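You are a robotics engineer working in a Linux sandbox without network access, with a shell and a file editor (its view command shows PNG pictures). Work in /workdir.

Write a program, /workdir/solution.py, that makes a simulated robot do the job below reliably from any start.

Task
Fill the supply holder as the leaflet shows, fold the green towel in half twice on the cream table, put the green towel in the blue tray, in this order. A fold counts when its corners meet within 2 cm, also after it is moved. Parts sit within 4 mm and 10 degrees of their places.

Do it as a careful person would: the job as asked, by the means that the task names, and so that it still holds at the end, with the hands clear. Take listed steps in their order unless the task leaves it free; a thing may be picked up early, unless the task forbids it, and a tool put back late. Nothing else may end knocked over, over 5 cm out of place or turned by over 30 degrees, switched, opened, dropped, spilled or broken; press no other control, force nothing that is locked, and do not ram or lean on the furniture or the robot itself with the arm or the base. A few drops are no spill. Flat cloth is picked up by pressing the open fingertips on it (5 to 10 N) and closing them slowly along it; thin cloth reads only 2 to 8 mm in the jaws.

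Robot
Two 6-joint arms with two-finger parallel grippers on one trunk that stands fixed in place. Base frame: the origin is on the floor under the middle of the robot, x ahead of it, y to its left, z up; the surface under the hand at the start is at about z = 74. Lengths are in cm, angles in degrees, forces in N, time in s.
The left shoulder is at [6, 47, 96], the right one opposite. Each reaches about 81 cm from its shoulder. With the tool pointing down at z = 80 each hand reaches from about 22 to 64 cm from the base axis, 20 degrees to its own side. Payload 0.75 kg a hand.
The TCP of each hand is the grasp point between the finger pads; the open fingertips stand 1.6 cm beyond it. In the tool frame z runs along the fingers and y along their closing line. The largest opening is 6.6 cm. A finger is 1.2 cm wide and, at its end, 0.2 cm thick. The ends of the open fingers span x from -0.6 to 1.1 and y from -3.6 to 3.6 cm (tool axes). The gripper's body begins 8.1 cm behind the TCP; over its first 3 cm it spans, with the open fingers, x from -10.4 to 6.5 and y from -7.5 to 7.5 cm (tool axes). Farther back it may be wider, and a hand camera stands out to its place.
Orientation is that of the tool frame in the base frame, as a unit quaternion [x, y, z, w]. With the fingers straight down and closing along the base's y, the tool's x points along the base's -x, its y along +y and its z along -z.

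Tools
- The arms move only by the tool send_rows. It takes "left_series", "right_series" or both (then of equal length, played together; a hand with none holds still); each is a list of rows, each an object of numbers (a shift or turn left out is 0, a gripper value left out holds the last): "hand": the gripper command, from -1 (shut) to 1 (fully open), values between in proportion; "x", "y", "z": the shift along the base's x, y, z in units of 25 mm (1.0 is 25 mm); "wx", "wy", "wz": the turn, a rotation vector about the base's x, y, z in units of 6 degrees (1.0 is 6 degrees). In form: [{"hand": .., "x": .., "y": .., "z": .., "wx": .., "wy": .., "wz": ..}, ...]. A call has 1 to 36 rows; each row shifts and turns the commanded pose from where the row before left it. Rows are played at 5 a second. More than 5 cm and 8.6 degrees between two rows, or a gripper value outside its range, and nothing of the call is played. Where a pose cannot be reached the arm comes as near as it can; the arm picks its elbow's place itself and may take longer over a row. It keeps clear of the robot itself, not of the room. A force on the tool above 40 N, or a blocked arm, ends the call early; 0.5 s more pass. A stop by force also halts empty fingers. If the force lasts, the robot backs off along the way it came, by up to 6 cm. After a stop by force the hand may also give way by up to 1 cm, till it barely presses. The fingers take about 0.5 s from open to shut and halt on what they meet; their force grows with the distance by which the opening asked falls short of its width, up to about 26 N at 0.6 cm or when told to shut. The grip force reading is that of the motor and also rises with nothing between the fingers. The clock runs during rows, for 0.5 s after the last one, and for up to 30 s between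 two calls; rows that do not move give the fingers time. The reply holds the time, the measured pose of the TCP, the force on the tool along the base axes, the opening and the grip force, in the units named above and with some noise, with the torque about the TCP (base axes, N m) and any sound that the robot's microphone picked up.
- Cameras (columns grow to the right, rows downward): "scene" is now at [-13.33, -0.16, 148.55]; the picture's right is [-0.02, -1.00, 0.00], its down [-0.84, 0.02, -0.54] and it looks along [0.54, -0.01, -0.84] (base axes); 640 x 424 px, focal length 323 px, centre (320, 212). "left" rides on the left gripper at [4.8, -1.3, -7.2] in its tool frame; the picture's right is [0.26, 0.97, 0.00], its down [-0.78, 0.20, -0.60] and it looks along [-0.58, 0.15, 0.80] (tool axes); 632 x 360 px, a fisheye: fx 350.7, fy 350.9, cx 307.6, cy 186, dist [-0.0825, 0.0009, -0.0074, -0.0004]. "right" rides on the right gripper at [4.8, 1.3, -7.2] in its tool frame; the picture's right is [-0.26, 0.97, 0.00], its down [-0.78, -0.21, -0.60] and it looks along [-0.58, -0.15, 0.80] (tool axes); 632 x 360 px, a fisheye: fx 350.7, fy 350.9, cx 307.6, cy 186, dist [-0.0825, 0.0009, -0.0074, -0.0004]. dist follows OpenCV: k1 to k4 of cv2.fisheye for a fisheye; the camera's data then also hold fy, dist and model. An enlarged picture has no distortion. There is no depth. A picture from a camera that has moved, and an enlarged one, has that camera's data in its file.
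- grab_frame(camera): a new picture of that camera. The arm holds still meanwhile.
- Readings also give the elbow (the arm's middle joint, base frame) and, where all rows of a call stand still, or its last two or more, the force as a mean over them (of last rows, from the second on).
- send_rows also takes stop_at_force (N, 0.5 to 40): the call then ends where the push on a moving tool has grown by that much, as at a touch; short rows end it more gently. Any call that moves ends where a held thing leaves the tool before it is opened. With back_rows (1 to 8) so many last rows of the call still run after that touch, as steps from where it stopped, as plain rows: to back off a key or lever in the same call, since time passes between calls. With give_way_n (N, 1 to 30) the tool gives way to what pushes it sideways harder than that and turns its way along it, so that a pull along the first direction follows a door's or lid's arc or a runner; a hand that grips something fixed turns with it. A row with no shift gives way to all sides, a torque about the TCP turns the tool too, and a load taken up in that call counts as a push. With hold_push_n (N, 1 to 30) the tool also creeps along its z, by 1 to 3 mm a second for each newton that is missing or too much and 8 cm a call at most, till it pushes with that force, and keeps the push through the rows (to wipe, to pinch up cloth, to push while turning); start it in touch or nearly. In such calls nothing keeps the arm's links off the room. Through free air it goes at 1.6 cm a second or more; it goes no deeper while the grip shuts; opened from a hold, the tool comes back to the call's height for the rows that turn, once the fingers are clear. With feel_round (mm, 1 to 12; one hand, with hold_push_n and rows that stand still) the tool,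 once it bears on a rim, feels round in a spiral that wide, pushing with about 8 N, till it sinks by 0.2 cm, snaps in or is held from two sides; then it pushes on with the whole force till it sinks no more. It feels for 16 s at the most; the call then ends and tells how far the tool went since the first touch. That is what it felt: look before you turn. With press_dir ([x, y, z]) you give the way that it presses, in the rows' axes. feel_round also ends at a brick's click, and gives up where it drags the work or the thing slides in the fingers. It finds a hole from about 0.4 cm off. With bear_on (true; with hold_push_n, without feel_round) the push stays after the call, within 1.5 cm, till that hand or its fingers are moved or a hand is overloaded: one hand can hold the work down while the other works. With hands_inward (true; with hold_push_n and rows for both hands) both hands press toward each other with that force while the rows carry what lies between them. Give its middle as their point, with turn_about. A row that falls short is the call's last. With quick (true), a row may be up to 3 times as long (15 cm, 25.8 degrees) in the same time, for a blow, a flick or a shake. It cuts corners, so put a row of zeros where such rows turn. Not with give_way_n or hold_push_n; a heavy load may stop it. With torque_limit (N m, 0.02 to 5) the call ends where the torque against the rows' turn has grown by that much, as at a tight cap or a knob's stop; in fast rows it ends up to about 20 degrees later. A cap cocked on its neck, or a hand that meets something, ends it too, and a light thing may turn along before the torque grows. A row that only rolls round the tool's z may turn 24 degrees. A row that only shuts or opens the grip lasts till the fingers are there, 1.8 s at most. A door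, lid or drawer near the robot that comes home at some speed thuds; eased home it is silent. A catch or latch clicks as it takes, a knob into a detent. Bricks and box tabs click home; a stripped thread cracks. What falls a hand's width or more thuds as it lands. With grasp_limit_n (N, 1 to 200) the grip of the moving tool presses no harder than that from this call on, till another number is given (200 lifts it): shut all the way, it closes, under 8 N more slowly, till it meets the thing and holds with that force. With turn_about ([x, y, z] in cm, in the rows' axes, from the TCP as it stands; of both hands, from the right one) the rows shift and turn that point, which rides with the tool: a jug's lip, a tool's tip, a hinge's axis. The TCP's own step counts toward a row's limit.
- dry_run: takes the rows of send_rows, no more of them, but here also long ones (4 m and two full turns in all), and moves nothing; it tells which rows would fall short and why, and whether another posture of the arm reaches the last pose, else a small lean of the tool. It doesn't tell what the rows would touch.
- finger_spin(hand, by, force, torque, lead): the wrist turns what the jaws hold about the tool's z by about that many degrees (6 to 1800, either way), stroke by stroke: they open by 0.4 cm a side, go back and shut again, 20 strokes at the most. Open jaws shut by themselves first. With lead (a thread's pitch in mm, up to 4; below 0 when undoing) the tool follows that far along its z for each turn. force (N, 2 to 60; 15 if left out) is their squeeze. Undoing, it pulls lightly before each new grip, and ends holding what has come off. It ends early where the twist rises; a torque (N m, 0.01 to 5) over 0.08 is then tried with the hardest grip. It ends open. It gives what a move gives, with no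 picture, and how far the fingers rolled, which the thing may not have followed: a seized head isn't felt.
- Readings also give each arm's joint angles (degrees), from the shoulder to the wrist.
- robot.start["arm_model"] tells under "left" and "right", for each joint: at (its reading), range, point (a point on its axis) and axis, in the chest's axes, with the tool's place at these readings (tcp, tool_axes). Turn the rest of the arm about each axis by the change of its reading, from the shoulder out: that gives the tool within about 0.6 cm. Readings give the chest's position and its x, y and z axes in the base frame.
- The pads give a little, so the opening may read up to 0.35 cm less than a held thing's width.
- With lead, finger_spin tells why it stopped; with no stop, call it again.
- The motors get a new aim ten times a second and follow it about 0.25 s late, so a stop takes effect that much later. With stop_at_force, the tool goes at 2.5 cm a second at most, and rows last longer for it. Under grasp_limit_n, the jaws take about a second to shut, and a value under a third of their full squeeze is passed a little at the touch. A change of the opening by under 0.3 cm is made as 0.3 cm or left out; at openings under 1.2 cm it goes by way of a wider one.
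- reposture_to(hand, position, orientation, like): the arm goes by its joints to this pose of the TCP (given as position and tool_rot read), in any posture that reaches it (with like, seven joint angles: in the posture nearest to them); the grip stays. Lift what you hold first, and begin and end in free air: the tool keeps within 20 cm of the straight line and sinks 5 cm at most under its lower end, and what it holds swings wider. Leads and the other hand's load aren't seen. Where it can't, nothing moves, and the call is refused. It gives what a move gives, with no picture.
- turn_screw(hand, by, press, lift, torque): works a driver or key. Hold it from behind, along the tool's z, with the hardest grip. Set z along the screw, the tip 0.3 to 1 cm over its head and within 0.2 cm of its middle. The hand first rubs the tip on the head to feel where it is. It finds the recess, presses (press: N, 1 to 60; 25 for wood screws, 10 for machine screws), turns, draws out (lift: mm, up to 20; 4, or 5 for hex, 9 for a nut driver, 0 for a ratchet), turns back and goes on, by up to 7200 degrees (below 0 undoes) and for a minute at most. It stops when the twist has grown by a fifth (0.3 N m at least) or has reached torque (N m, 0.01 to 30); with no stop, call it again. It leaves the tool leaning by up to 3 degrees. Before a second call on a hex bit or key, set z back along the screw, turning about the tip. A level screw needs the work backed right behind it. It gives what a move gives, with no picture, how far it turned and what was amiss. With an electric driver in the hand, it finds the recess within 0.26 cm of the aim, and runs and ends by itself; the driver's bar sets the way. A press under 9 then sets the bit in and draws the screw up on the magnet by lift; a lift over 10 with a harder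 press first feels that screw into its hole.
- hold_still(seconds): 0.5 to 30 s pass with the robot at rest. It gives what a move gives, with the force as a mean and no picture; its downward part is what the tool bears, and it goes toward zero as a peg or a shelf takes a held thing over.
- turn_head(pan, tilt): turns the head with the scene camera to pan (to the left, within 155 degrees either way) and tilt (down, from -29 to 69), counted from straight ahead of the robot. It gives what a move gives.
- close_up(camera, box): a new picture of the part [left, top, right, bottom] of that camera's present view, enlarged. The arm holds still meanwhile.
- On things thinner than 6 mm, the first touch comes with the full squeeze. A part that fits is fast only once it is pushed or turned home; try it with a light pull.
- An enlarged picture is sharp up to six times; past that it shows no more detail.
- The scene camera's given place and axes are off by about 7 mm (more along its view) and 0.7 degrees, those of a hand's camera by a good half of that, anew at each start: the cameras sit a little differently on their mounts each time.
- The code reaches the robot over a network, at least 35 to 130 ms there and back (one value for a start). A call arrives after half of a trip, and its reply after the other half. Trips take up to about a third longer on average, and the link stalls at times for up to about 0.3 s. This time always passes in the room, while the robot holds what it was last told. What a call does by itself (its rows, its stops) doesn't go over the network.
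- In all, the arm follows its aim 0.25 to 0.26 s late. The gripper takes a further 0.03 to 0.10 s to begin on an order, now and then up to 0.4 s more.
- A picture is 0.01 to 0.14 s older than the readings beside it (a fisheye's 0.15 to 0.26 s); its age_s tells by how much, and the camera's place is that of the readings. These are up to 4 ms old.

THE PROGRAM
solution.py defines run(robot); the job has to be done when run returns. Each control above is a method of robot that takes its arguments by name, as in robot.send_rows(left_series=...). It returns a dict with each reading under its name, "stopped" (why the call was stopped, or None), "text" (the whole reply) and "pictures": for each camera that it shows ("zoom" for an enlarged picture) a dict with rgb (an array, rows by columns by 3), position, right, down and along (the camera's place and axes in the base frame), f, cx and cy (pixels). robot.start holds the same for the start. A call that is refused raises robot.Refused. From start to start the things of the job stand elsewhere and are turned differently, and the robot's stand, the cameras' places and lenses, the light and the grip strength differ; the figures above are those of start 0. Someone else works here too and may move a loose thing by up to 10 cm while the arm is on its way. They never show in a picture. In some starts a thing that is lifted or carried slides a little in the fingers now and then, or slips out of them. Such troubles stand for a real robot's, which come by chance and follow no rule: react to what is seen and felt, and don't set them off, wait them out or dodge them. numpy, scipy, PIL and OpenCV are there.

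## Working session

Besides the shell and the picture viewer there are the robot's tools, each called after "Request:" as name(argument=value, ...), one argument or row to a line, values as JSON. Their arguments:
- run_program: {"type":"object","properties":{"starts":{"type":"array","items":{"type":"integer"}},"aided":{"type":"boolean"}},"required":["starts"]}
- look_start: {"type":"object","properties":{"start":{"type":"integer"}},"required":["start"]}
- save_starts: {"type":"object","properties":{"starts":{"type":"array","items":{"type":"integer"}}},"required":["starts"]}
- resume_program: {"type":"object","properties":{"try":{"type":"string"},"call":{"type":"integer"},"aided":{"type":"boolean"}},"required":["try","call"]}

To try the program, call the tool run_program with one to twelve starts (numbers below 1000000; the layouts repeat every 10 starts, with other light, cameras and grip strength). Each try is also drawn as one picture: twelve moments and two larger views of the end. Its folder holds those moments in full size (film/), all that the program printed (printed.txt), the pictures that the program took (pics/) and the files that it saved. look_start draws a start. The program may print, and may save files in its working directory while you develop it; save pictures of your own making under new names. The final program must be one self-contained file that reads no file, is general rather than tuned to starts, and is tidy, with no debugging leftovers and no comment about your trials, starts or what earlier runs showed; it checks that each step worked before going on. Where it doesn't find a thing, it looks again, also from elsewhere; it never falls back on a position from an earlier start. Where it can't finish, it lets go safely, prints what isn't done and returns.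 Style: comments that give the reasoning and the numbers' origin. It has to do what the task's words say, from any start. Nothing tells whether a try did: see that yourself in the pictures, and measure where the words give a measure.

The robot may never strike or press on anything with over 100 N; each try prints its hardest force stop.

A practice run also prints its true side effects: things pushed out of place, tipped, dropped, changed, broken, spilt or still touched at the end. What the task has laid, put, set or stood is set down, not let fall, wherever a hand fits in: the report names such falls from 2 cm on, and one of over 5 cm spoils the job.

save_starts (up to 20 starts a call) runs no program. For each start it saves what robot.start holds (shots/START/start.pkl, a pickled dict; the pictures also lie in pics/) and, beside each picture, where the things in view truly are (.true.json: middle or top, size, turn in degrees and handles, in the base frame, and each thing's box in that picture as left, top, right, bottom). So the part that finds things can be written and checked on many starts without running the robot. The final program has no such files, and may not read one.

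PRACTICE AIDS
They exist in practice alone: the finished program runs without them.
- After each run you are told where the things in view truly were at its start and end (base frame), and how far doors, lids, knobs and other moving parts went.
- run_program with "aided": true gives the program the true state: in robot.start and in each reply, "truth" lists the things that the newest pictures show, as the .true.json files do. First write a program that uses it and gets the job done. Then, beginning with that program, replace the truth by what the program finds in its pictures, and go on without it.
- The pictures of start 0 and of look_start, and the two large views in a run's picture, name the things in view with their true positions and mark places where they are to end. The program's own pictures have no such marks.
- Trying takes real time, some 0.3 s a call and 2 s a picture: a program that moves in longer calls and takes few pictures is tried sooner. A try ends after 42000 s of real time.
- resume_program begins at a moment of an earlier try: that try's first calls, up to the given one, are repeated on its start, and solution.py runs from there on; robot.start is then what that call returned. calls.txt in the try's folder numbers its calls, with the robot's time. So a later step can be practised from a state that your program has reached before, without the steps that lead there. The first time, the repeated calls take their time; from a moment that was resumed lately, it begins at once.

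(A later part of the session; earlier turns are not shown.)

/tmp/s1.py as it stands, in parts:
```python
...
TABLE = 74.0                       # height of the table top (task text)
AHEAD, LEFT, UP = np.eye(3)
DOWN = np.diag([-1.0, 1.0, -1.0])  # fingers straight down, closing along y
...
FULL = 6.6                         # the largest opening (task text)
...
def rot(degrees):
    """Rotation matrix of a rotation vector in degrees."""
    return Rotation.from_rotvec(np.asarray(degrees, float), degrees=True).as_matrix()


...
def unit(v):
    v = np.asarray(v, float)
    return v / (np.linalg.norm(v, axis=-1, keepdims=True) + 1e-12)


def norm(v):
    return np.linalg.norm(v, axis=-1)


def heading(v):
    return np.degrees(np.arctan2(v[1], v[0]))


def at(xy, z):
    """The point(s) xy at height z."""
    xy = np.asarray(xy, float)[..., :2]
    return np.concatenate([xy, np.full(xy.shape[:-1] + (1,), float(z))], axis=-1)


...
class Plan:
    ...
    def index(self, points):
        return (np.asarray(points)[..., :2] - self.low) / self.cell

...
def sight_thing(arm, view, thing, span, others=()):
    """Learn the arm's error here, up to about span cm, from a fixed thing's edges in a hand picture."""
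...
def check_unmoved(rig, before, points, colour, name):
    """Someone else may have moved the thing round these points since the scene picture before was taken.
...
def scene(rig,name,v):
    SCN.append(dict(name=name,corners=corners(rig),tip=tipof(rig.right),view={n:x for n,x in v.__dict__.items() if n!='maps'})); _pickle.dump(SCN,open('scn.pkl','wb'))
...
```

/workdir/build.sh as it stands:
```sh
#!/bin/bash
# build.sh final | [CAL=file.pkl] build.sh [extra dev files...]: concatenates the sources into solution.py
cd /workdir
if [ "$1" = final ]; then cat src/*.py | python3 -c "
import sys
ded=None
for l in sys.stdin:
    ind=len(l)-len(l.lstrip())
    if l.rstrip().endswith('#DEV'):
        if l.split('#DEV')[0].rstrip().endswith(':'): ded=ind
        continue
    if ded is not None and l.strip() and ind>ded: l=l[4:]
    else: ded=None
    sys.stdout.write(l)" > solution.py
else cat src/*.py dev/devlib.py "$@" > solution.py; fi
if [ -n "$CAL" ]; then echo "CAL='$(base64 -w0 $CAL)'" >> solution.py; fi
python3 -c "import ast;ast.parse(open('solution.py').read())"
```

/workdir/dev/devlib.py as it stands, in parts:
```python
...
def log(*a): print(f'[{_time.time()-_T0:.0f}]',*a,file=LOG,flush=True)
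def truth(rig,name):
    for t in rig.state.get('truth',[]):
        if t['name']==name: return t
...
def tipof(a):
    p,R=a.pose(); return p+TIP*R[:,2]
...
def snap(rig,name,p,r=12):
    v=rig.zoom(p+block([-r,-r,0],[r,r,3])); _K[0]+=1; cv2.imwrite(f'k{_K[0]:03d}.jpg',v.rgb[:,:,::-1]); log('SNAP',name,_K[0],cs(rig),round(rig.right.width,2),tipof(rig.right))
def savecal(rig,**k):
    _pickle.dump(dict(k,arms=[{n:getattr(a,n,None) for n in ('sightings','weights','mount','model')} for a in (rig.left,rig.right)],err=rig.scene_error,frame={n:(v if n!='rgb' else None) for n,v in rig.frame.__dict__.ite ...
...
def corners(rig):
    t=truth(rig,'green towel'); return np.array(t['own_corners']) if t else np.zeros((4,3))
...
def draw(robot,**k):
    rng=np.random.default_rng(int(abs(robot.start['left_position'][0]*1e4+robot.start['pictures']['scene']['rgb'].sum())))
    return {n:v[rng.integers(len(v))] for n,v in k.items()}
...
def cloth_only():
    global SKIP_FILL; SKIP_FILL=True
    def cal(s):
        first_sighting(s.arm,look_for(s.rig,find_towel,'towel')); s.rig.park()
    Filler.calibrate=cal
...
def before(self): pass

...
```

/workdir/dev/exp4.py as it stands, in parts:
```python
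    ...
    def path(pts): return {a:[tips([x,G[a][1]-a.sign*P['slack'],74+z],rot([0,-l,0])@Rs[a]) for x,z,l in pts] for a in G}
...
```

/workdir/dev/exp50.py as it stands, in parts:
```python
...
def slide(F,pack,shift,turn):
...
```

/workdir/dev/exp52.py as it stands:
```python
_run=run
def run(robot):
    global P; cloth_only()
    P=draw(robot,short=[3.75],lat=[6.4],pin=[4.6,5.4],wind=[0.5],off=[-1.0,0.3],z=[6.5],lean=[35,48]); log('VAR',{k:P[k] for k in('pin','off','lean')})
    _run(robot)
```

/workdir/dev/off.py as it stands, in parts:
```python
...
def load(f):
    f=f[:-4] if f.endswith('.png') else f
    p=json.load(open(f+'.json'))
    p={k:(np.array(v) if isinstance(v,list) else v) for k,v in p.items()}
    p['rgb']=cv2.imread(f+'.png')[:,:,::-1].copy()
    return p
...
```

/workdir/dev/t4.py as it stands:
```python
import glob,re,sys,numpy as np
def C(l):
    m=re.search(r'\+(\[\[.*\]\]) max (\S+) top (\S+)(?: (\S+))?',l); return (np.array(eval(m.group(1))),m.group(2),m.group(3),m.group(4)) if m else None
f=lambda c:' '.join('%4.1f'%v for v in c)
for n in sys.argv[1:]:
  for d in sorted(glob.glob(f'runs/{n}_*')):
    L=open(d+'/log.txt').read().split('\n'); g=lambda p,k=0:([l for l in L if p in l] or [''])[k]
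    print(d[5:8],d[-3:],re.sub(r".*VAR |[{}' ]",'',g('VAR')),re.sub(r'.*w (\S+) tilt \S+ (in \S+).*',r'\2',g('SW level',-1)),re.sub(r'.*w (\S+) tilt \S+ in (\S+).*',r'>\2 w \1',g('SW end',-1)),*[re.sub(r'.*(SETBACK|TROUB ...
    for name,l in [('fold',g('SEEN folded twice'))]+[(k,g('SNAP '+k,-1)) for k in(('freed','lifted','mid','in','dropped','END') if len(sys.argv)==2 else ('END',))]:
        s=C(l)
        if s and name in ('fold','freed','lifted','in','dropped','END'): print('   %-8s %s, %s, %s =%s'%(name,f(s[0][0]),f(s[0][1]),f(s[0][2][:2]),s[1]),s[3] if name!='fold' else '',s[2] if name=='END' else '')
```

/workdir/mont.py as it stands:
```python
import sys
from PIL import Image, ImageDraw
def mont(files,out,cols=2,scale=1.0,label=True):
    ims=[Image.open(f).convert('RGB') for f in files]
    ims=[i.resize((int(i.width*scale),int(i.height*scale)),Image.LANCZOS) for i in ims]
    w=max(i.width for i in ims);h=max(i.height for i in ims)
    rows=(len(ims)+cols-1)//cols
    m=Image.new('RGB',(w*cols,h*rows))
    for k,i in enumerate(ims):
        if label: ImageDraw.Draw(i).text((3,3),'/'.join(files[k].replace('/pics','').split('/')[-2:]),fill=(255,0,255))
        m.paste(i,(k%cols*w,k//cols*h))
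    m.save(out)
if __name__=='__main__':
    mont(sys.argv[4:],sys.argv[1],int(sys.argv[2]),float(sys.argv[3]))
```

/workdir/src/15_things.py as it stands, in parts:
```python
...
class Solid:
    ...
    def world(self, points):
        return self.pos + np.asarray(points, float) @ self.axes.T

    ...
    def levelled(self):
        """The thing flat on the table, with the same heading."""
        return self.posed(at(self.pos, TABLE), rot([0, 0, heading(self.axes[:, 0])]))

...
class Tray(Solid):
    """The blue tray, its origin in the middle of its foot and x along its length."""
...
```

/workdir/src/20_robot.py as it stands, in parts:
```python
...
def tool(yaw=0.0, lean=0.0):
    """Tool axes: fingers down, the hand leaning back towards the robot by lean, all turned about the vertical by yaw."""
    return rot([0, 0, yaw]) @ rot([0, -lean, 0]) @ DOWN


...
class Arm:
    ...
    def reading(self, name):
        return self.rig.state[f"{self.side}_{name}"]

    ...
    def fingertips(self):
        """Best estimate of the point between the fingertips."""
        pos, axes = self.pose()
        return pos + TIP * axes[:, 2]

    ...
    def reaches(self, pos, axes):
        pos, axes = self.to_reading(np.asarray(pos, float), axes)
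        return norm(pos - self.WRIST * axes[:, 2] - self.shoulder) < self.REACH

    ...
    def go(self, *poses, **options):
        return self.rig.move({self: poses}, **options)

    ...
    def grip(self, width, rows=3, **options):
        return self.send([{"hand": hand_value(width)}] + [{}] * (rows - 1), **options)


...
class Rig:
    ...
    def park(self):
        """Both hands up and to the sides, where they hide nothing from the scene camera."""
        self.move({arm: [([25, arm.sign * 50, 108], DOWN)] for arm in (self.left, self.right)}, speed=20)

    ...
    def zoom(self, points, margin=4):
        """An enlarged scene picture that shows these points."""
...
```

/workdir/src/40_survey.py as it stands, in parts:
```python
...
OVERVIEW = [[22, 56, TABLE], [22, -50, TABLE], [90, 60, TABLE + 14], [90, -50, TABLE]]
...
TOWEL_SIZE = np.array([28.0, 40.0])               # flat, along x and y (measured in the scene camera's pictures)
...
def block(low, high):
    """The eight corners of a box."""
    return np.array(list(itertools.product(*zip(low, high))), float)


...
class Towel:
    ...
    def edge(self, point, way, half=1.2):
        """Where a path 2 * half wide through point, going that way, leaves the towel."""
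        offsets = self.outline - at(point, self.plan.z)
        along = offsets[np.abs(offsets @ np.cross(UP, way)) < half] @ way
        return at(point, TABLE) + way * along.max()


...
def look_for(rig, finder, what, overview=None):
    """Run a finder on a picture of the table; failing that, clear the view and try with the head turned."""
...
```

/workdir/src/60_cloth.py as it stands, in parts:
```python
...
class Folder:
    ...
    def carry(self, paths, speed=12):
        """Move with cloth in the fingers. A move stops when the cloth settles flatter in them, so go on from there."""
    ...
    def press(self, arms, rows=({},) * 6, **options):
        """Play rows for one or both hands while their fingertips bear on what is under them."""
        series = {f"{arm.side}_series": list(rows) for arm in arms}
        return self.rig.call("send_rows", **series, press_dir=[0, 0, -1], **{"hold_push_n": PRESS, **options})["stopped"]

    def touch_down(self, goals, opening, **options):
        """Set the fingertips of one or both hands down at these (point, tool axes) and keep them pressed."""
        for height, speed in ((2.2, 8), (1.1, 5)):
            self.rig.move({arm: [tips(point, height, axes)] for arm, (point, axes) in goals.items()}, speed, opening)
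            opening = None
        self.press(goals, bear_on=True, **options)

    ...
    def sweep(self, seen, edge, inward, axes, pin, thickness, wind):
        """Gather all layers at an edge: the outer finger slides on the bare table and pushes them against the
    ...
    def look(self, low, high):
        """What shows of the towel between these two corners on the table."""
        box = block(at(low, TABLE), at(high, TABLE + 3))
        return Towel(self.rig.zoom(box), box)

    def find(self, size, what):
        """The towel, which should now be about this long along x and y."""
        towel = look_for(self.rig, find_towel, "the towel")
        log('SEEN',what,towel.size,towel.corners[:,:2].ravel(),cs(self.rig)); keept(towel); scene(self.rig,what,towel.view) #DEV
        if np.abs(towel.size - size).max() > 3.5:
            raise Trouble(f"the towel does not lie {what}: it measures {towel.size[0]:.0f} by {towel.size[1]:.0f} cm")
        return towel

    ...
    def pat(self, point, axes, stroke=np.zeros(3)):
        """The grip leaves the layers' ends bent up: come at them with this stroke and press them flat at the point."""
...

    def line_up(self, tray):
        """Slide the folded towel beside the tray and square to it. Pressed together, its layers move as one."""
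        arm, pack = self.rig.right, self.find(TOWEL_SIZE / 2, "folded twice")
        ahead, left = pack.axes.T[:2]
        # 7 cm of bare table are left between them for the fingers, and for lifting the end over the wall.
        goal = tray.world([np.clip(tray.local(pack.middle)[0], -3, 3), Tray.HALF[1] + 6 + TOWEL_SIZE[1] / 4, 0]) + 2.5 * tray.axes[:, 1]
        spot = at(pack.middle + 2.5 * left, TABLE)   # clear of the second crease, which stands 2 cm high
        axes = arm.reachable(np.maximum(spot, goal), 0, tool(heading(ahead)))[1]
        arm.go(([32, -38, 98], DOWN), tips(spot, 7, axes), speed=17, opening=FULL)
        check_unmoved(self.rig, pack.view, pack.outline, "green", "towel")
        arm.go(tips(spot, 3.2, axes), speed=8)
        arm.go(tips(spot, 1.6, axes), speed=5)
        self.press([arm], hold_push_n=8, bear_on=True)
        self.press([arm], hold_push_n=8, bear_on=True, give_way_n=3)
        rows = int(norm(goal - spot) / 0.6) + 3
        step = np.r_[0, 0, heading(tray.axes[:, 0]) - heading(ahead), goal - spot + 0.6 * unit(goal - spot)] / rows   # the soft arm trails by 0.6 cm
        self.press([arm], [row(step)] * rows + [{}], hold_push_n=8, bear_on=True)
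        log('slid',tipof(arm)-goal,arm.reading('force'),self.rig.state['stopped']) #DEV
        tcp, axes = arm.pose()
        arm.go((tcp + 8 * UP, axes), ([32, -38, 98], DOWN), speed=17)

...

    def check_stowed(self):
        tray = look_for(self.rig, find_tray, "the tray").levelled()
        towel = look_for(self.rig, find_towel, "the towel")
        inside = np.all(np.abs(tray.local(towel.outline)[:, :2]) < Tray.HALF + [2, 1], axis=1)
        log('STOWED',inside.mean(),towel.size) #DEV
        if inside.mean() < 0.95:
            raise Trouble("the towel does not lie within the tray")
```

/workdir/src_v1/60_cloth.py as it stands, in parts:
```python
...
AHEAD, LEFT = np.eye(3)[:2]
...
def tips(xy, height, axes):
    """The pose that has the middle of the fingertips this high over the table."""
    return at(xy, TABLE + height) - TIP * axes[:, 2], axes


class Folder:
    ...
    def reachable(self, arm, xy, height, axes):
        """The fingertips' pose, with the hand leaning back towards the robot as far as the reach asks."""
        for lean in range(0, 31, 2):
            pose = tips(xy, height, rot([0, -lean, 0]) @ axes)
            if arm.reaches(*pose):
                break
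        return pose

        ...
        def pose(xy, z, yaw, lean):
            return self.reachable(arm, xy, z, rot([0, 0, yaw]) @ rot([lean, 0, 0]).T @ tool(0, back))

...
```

View /workdir/pics/m.png

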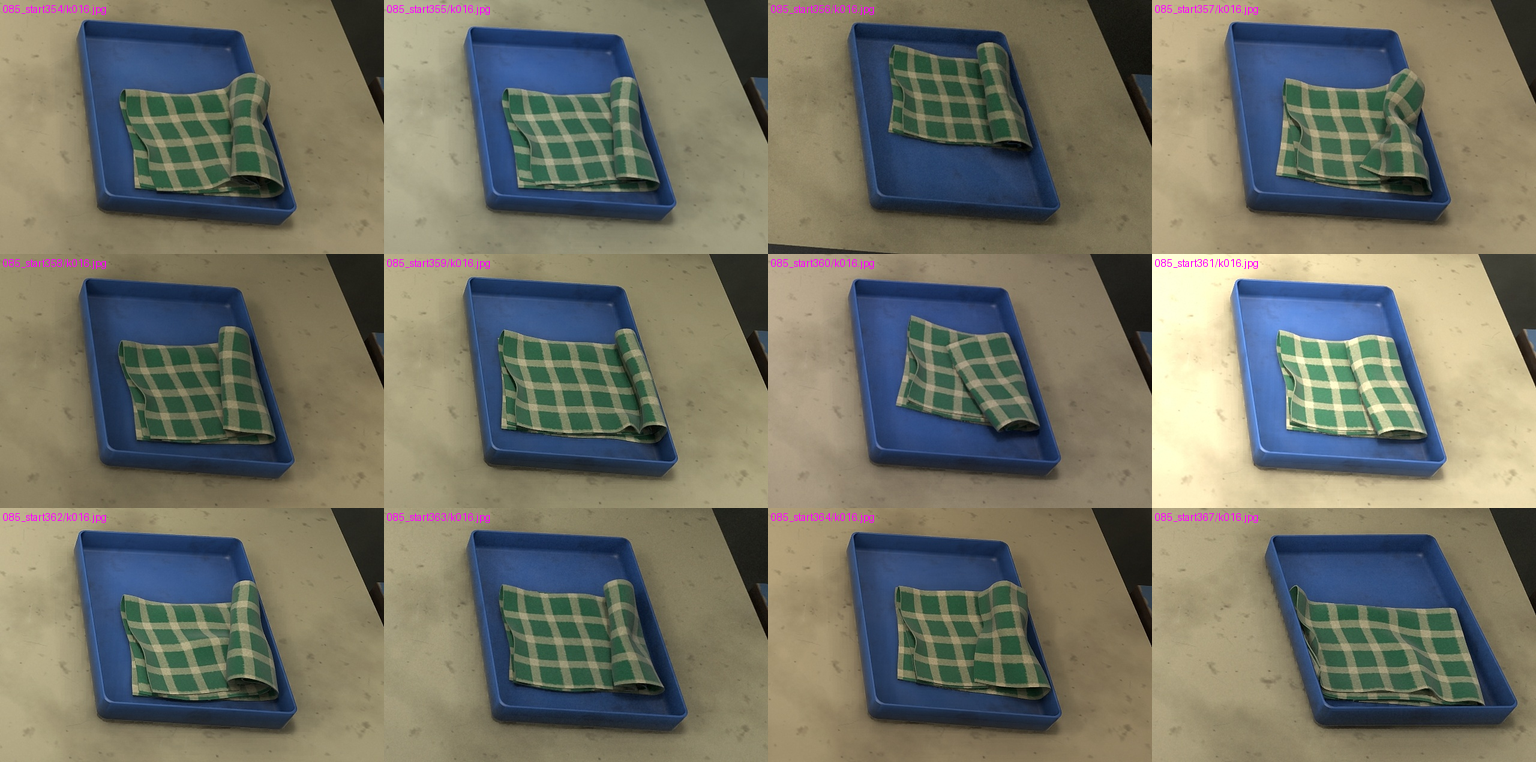

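```bash
cd /workdir && tail -30 runs/085_start361/printed.txt; tail -32 runs/085_start361/log.txt | cut -c1-220; python3 - <<'E'
import glob,re,subprocess
fs=[]
for s in (361,358,363,367):
    d=f'runs/085_start{s}'
    fs+=[f'{d}/k{k:03d}.jpg' for k in (11,12,13,14,15)]
subprocess.run(['python3','mont.py','pics/m.png','5','0.55']+fs)
E
python3 -c "
import json
for t in json.load(open('/workdir/start0/pics/000_scene.true.json')) if __import__('os').path.exists('/workdir/start0/pics/000_scene.true.json') else json.load(open(__import__('glob').glob('/workdir/shots/*/pics/*scene.true.json')[0])):
    if 'towel' in str(t) or 'tray' in str(t): print(t)
"
```

```text
All done.
[1191]   before pat [35.74 -2.37 74.  ] [33.9, -0.5, 74.2]+[[0.6, -0.6, 0.2], [0.5, -1.0, 1.1], [0.2, -1.2, -0.1]] max 1.6 top 76.2
[1226]    pat [0.4  0.12 0.59] [-4.5, -6.4, 8.7]
[1229] REC pat 4 0.0 [34.1, -0.3, 74.2]+[[0.5, -0.6, 0.1], [0.4, -0.9, 0.2], [0.2, -1.3, -0.1]] max 1.3 top 76.2
[1267] SEEN folded twice [14.88 20.06] [ 34.5  -0.5  32.7 -20.7  47.9 -21.   49.3  -1.9] [33.9, -0.4, 74.2]+[[0.6, -0.6, 0.2], [0.4, -1.0, 0.9], [0.2, -1.3, -0.1]] max 1.4 top 76.2
[1279]   new towel 0.0
[1353] slid [0.43 0.12 0.51] [-6.1, -8.5, 9.2] None
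[1380]  thing Tray [-0.57 -0.1  -0.01 -0.11  0.01 -0.15] 0.69 84
[1388]  thing Tray [ 0.01  0.03 -0.04 -0.02  0.07  0.11] 0.85 74
[1394]   new tray 0.0
[1397] SEEN folded twice [14.38 20.03] [ 36.4   3.6  35.6 -16.7  50.6 -15.8  51.1   3. ] [35.7, 3.6, 74.2]+[[0.5, -0.6, 0.2], [0.4, -1.0, 0.9], [0.3, -1.3, -0.1]] max 1.4 top 76.2
[1464]   new towel 0.5
[1528]   level [(array([ 43.46, -14.76,  74.36]), array([ 4.63, -0.13, -1.48]), [-4.9, -4.3, 18.2], [-0.56, 0.09, -0.09])]
[1528]   SW level w 5.31 tilt 4.6 in 4.6 out -0.69 F 4.4 18.2 T 0.56
[1531] REC level 5 5.31 [36.0, 3.0, 74.3]+[[0.5, -0.6, 0.2], [0.4, -1.0, 0.4], [0.3, -1.3, -0.2]] max 1.3 top 76.2
[1589]   shut [(array([ 44.18, -11.94,  74.38]), 1.22, array([ 8.53, -0.94, -1.82]))]
[1589]   SW end w 1.22 tilt 8.5 in 5.39 out 4.19 F 8.7 17.8 T -0.17
[1592] REC shut 6 1.22 [36.0, 2.9, 74.3]+[[0.5, -0.6, 0.3], [0.5, -1.1, 0.8], [0.3, -1.2, -0.2]] max 1.4 top 77.7
[1640] SNAP freed 11 [35.6, 3.4, 74.2]+[[0.5, -0.6, 0.2], [0.4, -1.3, 1.4], [0.3, -1.3, -0.1]] max 2.0 top 77.7 1.22 [ 44.17 -11.9   74.37]
[1694]   carried [(array([-0.62,  0.44, -1.32]), 0.35)] None
[1695] SNAP lifted 12 [36.5, -7.1, 74.2]+[[0.6, -0.7, 0.2], [0.5, -1.1, 1.3], [0.3, -1.3, -0.1]] max 1.8 top 81.5 0.35 [ 43.64 -21.3   79.71]
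[1721]   carried [(array([0.01, 0.26, 0.41]), 0.35)] None
[1724] SNAP mid 13 [36.4, -18.9, 74.1]+[[0.6, -0.3, 0.3], [0.5, -0.1, 0.9], [0.5, -0.6, 0.0]] max 1.0 top 82.5 0.35 [ 44.44 -31.45  80.9 ]
[1749]   carried [(array([0.01, 0.01, 0.25]), 0.35)] None
[1752] SNAP in 14 [37.0, -27.4, 74.7]+[[0.5, -0.4, 0.1], [0.6, -0.4, 1.2], [0.2, -0.9, -0.2]] max 1.5 top 81.6 0.35 [ 44.57 -41.    80.24]
[1780]   carried [(array([-0.05, -0.02,  0.15]), 0.35)] None
[1828] SNAP dropped 15 [37.0, -27.4, 74.7]+[[0.6, -0.3, 0.1], [0.6, -0.3, 1.2], [0.2, -0.9, -0.2]] max 1.6 top 77.4 2.46 [ 32.47 -49.81  98.81]
[1830]   patpoint [-6.85  2.91  0.4 ] [-8.45  5.11  1.9 ]
[1839]   before pat [ 39.23 -29.88  74.4 ] [37.0, -27.4, 74.7]+[[0.6, -0.3, 0.1], [0.6, -0.3, 1.2], [0.2, -0.9, -0.2]] max 1.6 top 77.4
[1868]    pat [0.22 0.16 0.54] [-3.8, -3.1, 10.8]
[1871] REC pat 7 0.0 [37.2, -27.3, 74.7]+[[0.5, -0.4, 0.1], [0.4, -0.3, 0.5], [0.1, -0.9, -0.2]] max 1.0 top 77.4
[1900] SNAP END 16 [37.1, -27.4, 74.7]+[[0.5, -0.3, 0.2], [0.4, -0.3, 1.1], [0.1, -0.9, -0.2]] max 1.5 top 77.4 0.0 [ 25.53 -49.83 107.22]
[1905] STOWED 1.0 [15.8 16.2]
```

View /workdir/pics/m.png

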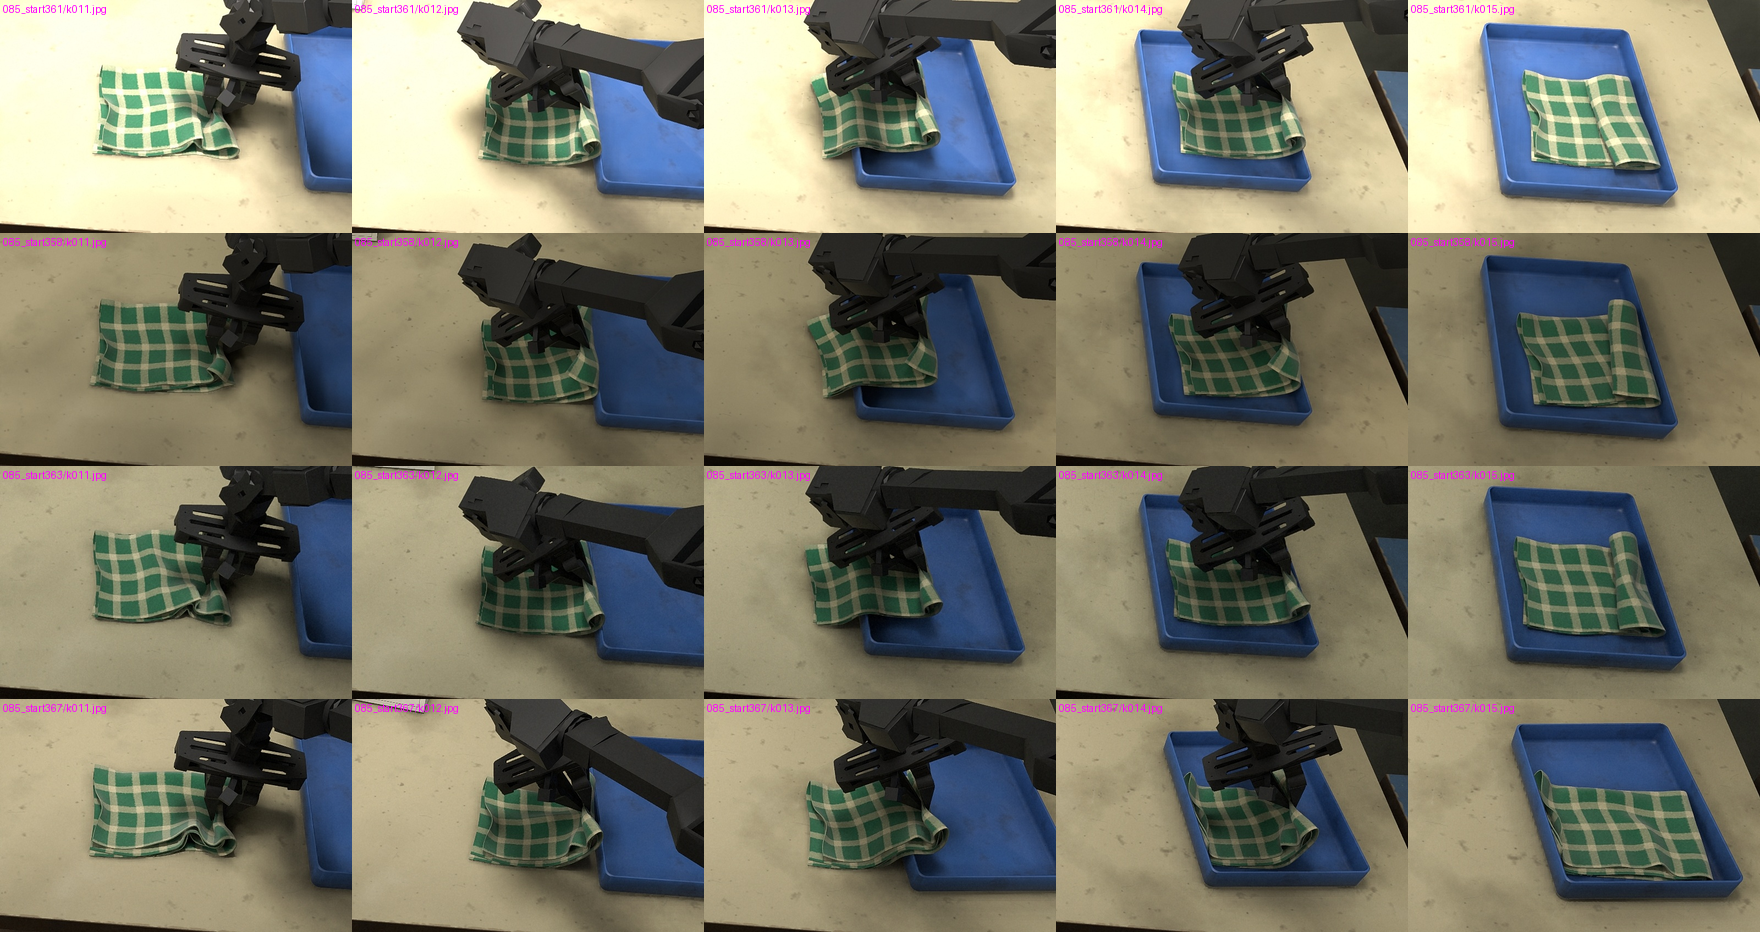

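```bash
cd /workdir && python3 - <<'E'
import cv2,numpy as np,pickle
ims=[]
for s in (361,358,359):
    d=f'runs/085_start{s}'
    row=[]
    for k in (11,12,14):
        im=cv2.imread(f'{d}/k{k:03d}.jpg'); h,w=im.shape[:2]
        c=im[int(h*.3):int(h*.85),int(w*.38):int(w*.85)]
        row.append(cv2.resize(c,(440,340),interpolation=cv2.INTER_CUBIC))
    r=[x for x in pickle.load(open(d+'/rec.pkl','rb')) if x['name']=='shut'][-1]
    row.append(cv2.resize(r['view']['rgb'][:,:,::-1],(597,340)))
    ims.append(np.hstack(row))
im=np.vstack(ims); im=(255*(im/255.)**0.7).astype(np.uint8)
cv2.imwrite('pics/m.png',im)
E
```

```text
(no output)
```

View /workdir/pics/m.png

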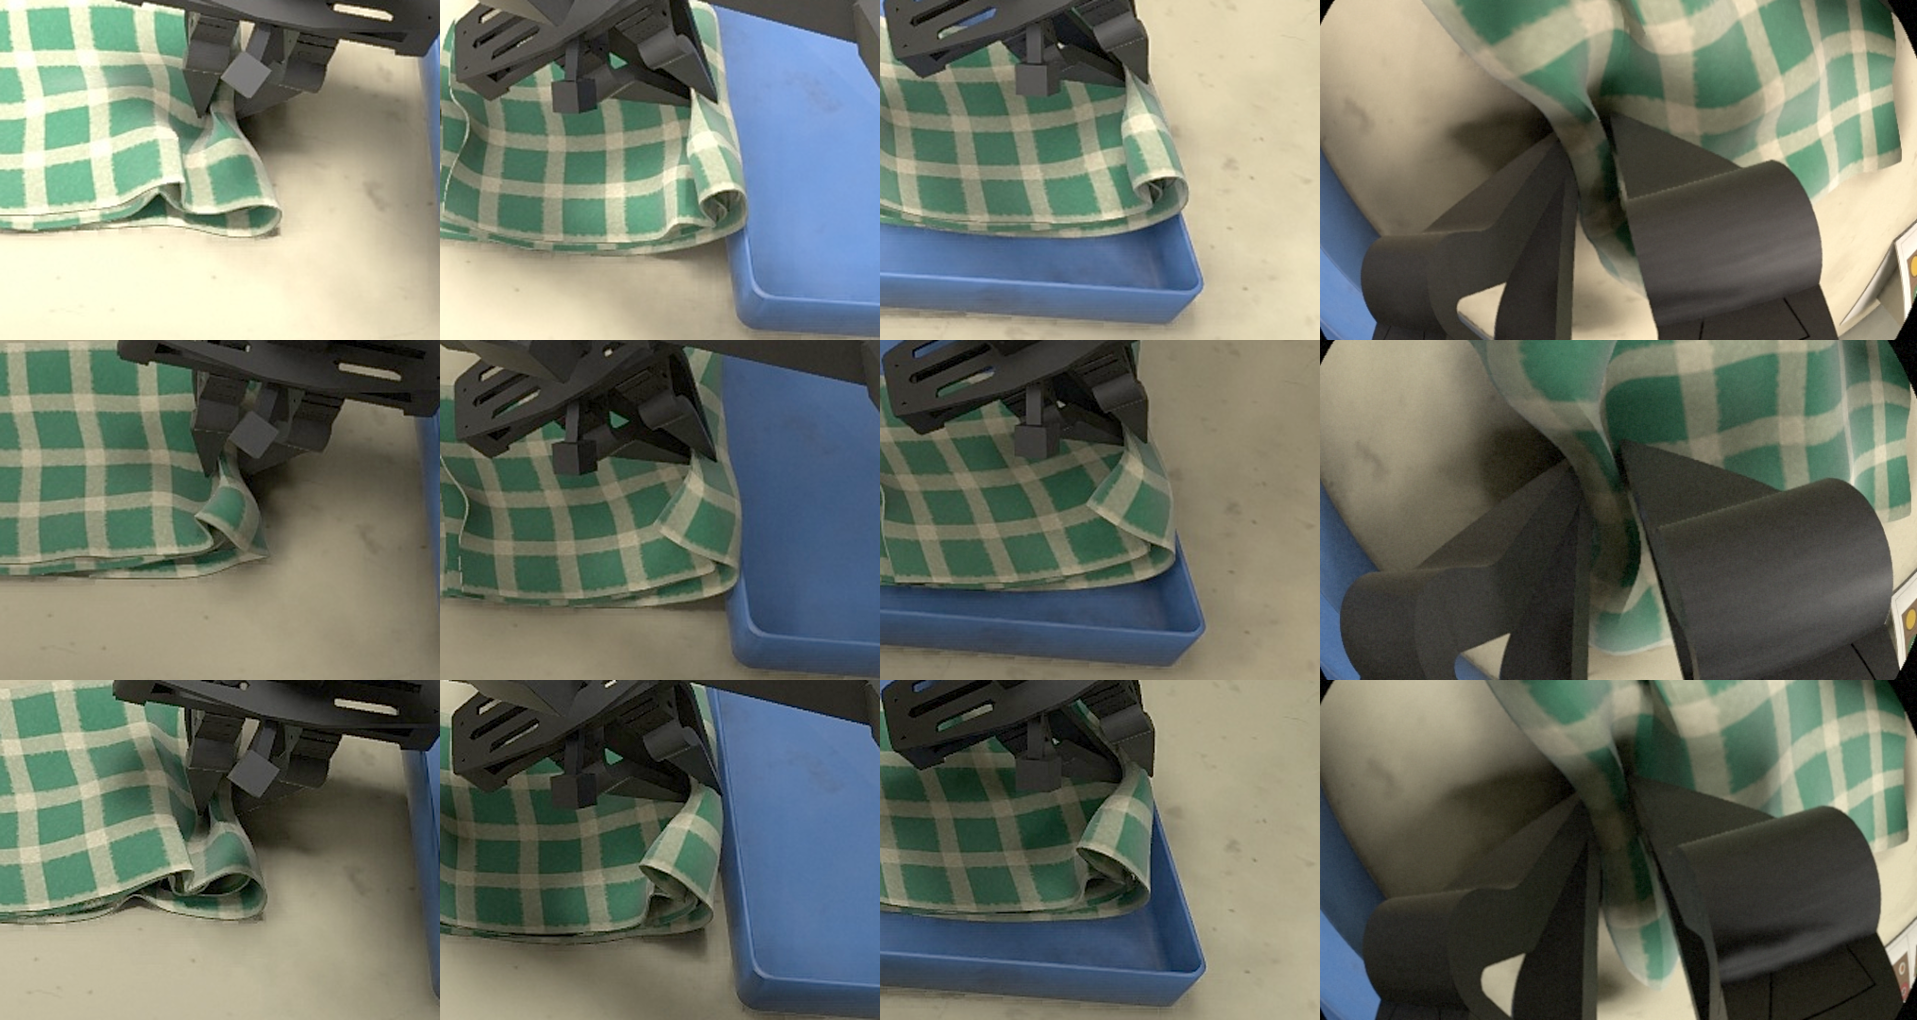

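```bash
cd /workdir && cp src/60_cloth.py dev/cloth_085.py && python3 - <<'E'
s=open('src/60_cloth.py').read()
a=s.index('    def line_up(self, tray):'); b=s.index('    def check_stowed(self):')
new='''    def slide(self, spot, shift, axes, turn=0.0):
        """Shift and turn the folded towel under the open right hand. Pressed together, its layers move as one."""
        arm, floor = self.rig.right, spot[2] - TABLE
        arm.go(tips(spot, floor + 3.2, axes), speed=8)
        arm.go(tips(spot, floor + 1.6, axes), speed=5)
        self.press([arm], hold_push_n=8, bear_on=True)
        self.press([arm], hold_push_n=8, bear_on=True, give_way_n=3)
        rows = int(norm(shift) / 0.6) + 3
        step = np.r_[0, 0, turn, shift + 0.6 * unit(shift)] / rows   # the soft arm trails by 0.6 cm
        self.press([arm], [row(step)] * rows + [{}], hold_push_n=8, bear_on=True)
        log('slid',shift,tipof(arm)-spot-shift,arm.reading('force'),self.rig.state['stopped']) #DEV
        tcp, axes = arm.pose()
        arm.go((tcp + 8 * UP, axes), ([32, -44, 98], DOWN), speed=17)

    def line_up(self, tray):
        """Slide the folded towel beside the tray and square to it."""
        arm, pack = self.rig.right, self.find(TOWEL_SIZE / 2, "folded twice")
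        ahead, left = pack.axes.T[:2]
        # 4.5 cm of bare table are left between them for the fingers, and for lifting the end over the wall.
        goal = tray.world([np.clip(tray.local(pack.middle)[0], -3.5, 3), Tray.HALF[1] + 4.5 + TOWEL_SIZE[1] / 4, 0]) + 2.5 * tray.axes[:, 1]
        spot = at(pack.middle + 2.5 * left, TABLE)   # clear of the second crease, which stands 2 cm high
        axes = arm.reachable(np.maximum(spot, goal), 0, tool(heading(ahead)))[1]
        arm.go(([32, -38, 98], DOWN), tips(spot, 7, axes), speed=17, opening=FULL)
        check_unmoved(self.rig, pack.view, pack.outline, "green", "towel")
        self.slide(spot, at(goal - spot, 0), axes, heading(tray.axes[:, 0]) - heading(ahead))

    def transfer(self):
        """Draw the folded towel over the tray's left wall by its closed end, so that nothing touches its corners."""
        arm, guide = self.arms[::-1]
        overview = self.rig.zoom(OVERVIEW)
        tray = look_for(self.rig, find_tray, "the tray", overview).levelled()
        rim = tray.world(block(at(-Tray.HALF, 0), at(Tray.HALF + [3, 0], 0)))   # its far wall hides 3 cm of table
        savecal(self.rig,edge=self.near-2); before(self); t0=trayat(self.rig) #DEV
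        self.line_up(tray)
        square = tool(heading(tray.axes[:, 0]))
        for z in (15, 8):
            arm.go(arm.reachable(tray.world([-3, -4, 0]), z, square), speed=17)
            sight_thing(arm, arm.look(), tray, 1.2)
        arm.go(arm.reachable(tray.world([-3, -4, 0]), 15, square), ([32, -42, 98], DOWN), speed=17)
        check_unmoved(self.rig, overview, rim, "blue", "tray")
        pack = self.find(TOWEL_SIZE / 2, "folded twice")
        ahead, left = pack.axes.T[:2]
        # Gathering the closed end would draw the top layer back, were its corner not held down meanwhile.
        spot = pack.corners[0] + 1.8 * ahead - 2.2 * left
        leaning = guide.reachable(spot, 0, rot([-20, 0, 0]) @ DOWN)[1]
        guide.go(([32, 38, 98], DOWN), tips(spot, 12, leaning), tips(spot - left, 5, leaning), speed=17, opening=0)
        self.touch_down({guide: (spot, leaning)}, None, hold_push_n=8)
        end = pack.edge(pack.middle + P['off'] * ahead, -left)
        along, start = tray.local(end + P['pin'] * left)[:2]
        lean = P['lean']
        # Leaning towards the corners, the hand pays out the top layer, which the wall takes up.
        lift = [(start, 2.5, 12), (start - 1, 5.5, 0.6 * lean), (start - 3, 8, 0.9 * lean), (10, 8, lean)]

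        def over(y, z, lean):
            return tips(tray.world([along, y, 0]), z, rot([-lean, 0, 0]) @ rot([0, -back, 0]) @ square)

        for back in range(0, 30, 2):   # the same lean for reach throughout keeps the held end level
            if all(arm.reaches(*over(*point)) for point in lift):
                break
        log('  back',back,along,start) #DEV
        self.sweep(pack, end, left, rot([0, -back, 0]) @ tool(heading(ahead)), P['pin'], 0.5, P['wind'])
        guide.go(tips(spot, 5, leaning), tips(spot + 10 * LEFT, 14, leaning), ([32, 38, 98], DOWN), speed=17)
        snap(self.rig,'freed',pack.middle,15) #DEV
        along = tray.local(arm.fingertips())[0]
        self.carry({arm: [over(*point) for point in lift]}, speed=8)
        snap(self.rig,'lifted',tray.pos+20*LEFT,17) #DEV
        self.carry({arm: [over(5, 6.5, lean), over(-8.3, 6, lean)]}, speed=10)
        snap(self.rig,'in',tray.pos,17) #DEV
        self.carry({arm: [over(-9, 5.5, 10), over(-9.8, 4.8, -25)]}, speed=6)
        snap(self.rig,'unrolled',tray.pos,17) #DEV
        arm.grip(2.5)
        arm.go(over(-13, 11, -25), ([32, -50, 100], DOWN), speed=14, opening=FULL)
        snap(self.rig,'dropped',tray.pos,15); log('TRAY',trayat(self.rig)-t0) #DEV
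        pack = look_for(self.rig, find_towel, "the towel")
        outline = tray.local(pack.outline)
        gap = Tray.HALF[1] - Tray.WALL - outline[:, 1].max()
        spot = tray.world([outline[outline[:, 1] > 0, 0].min() + 6, outline[:, 1].max() - 6, Tray.FLOOR])
        log('  gap',gap,trel(self.rig)) #DEV
        if gap > 1.6:
            axes = arm.reachable(spot + gap * LEFT, 0, square)[1]
            arm.go(tips(spot, 10, axes), speed=17)
            self.slide(spot, (gap - 1.0) * tray.axes[:, 1], axes)
            snap(self.rig,'drawn',tray.pos,15); log('TRAY',trayat(self.rig)-t0,trel(self.rig)) #DEV
            pack = look_for(self.rig, find_towel, "the towel")
        point = at(pack.corners[0] + 1.5 * tray.axes[:, 0] - 2.3 * tray.axes[:, 1], TABLE + Tray.FLOOR)
        local = tray.local(point); log('  patpoint',local,tray.local(corners(self.rig)[2])) #DEV
        if np.all(np.abs(tray.local(point)[:2]) < Tray.HALF - 2.3):
            axes = arm.reachable(point, 1, square)[1]
            arm.go(tips(point - 1.5 * tray.axes[:, 1], 10, axes), speed=17, opening=0)
            self.pat(point, axes, 1.5 * tray.axes[:, 1])
            arm.go(tips(point, 12, axes), speed=15)
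        self.rig.park()
        scene(self.rig,'end',self.rig.zoom(tray.world(block([-14,-11,0],[14,11,4])))); snap(self.rig,'END',tray.pos,15); log('TRAY',trayat(self.rig)-t0,trel(self.rig)) #DEV

'''
open('src/60_cloth.py','w').write(s[:a]+new+s[b:])
open('dev/devlib.py','a').write('''
def trayat(rig):
    t=truth(rig,'blue tray'); return np.array(t['centre'][:2]) if t else np.zeros(2)
def trel(rig): return corners(rig)[0][:2]-trayat(rig)
''')
open('dev/exp53.py','w').write('''_run=run
def run(robot):
    global P; cloth_only()
    P=draw(robot,short=[3.4],lat=[6.3],pin=[4.0,4.6],wind=[0.2],off=[0.3],lean=[30,48]); log('VAR',{k:P[k] for k in('pin','lean')})
    _run(robot)
''')
t=open('dev/t4.py').read().replace("('freed','lifted','mid','in','dropped','END')","('freed','lifted','in','unrolled','dropped','drawn','END')").replace("('fold','freed','lifted','in','dropped','END')","('fold','freed','lifted','in','dropped','drawn','END')")
t+="    print('   ',*[re.sub(r'.*(TRAY|gap)',r'\\1',l)[:34] for l in L if 'TRAY' in l or ' gap' in l])\n"
open('dev/t4.py','w').write(t)
E
./build.sh dev/exp53.py && python3 dev/mock.py 2>&1 | tail -5
```

```text
All done.
mock ok, calls 135
```

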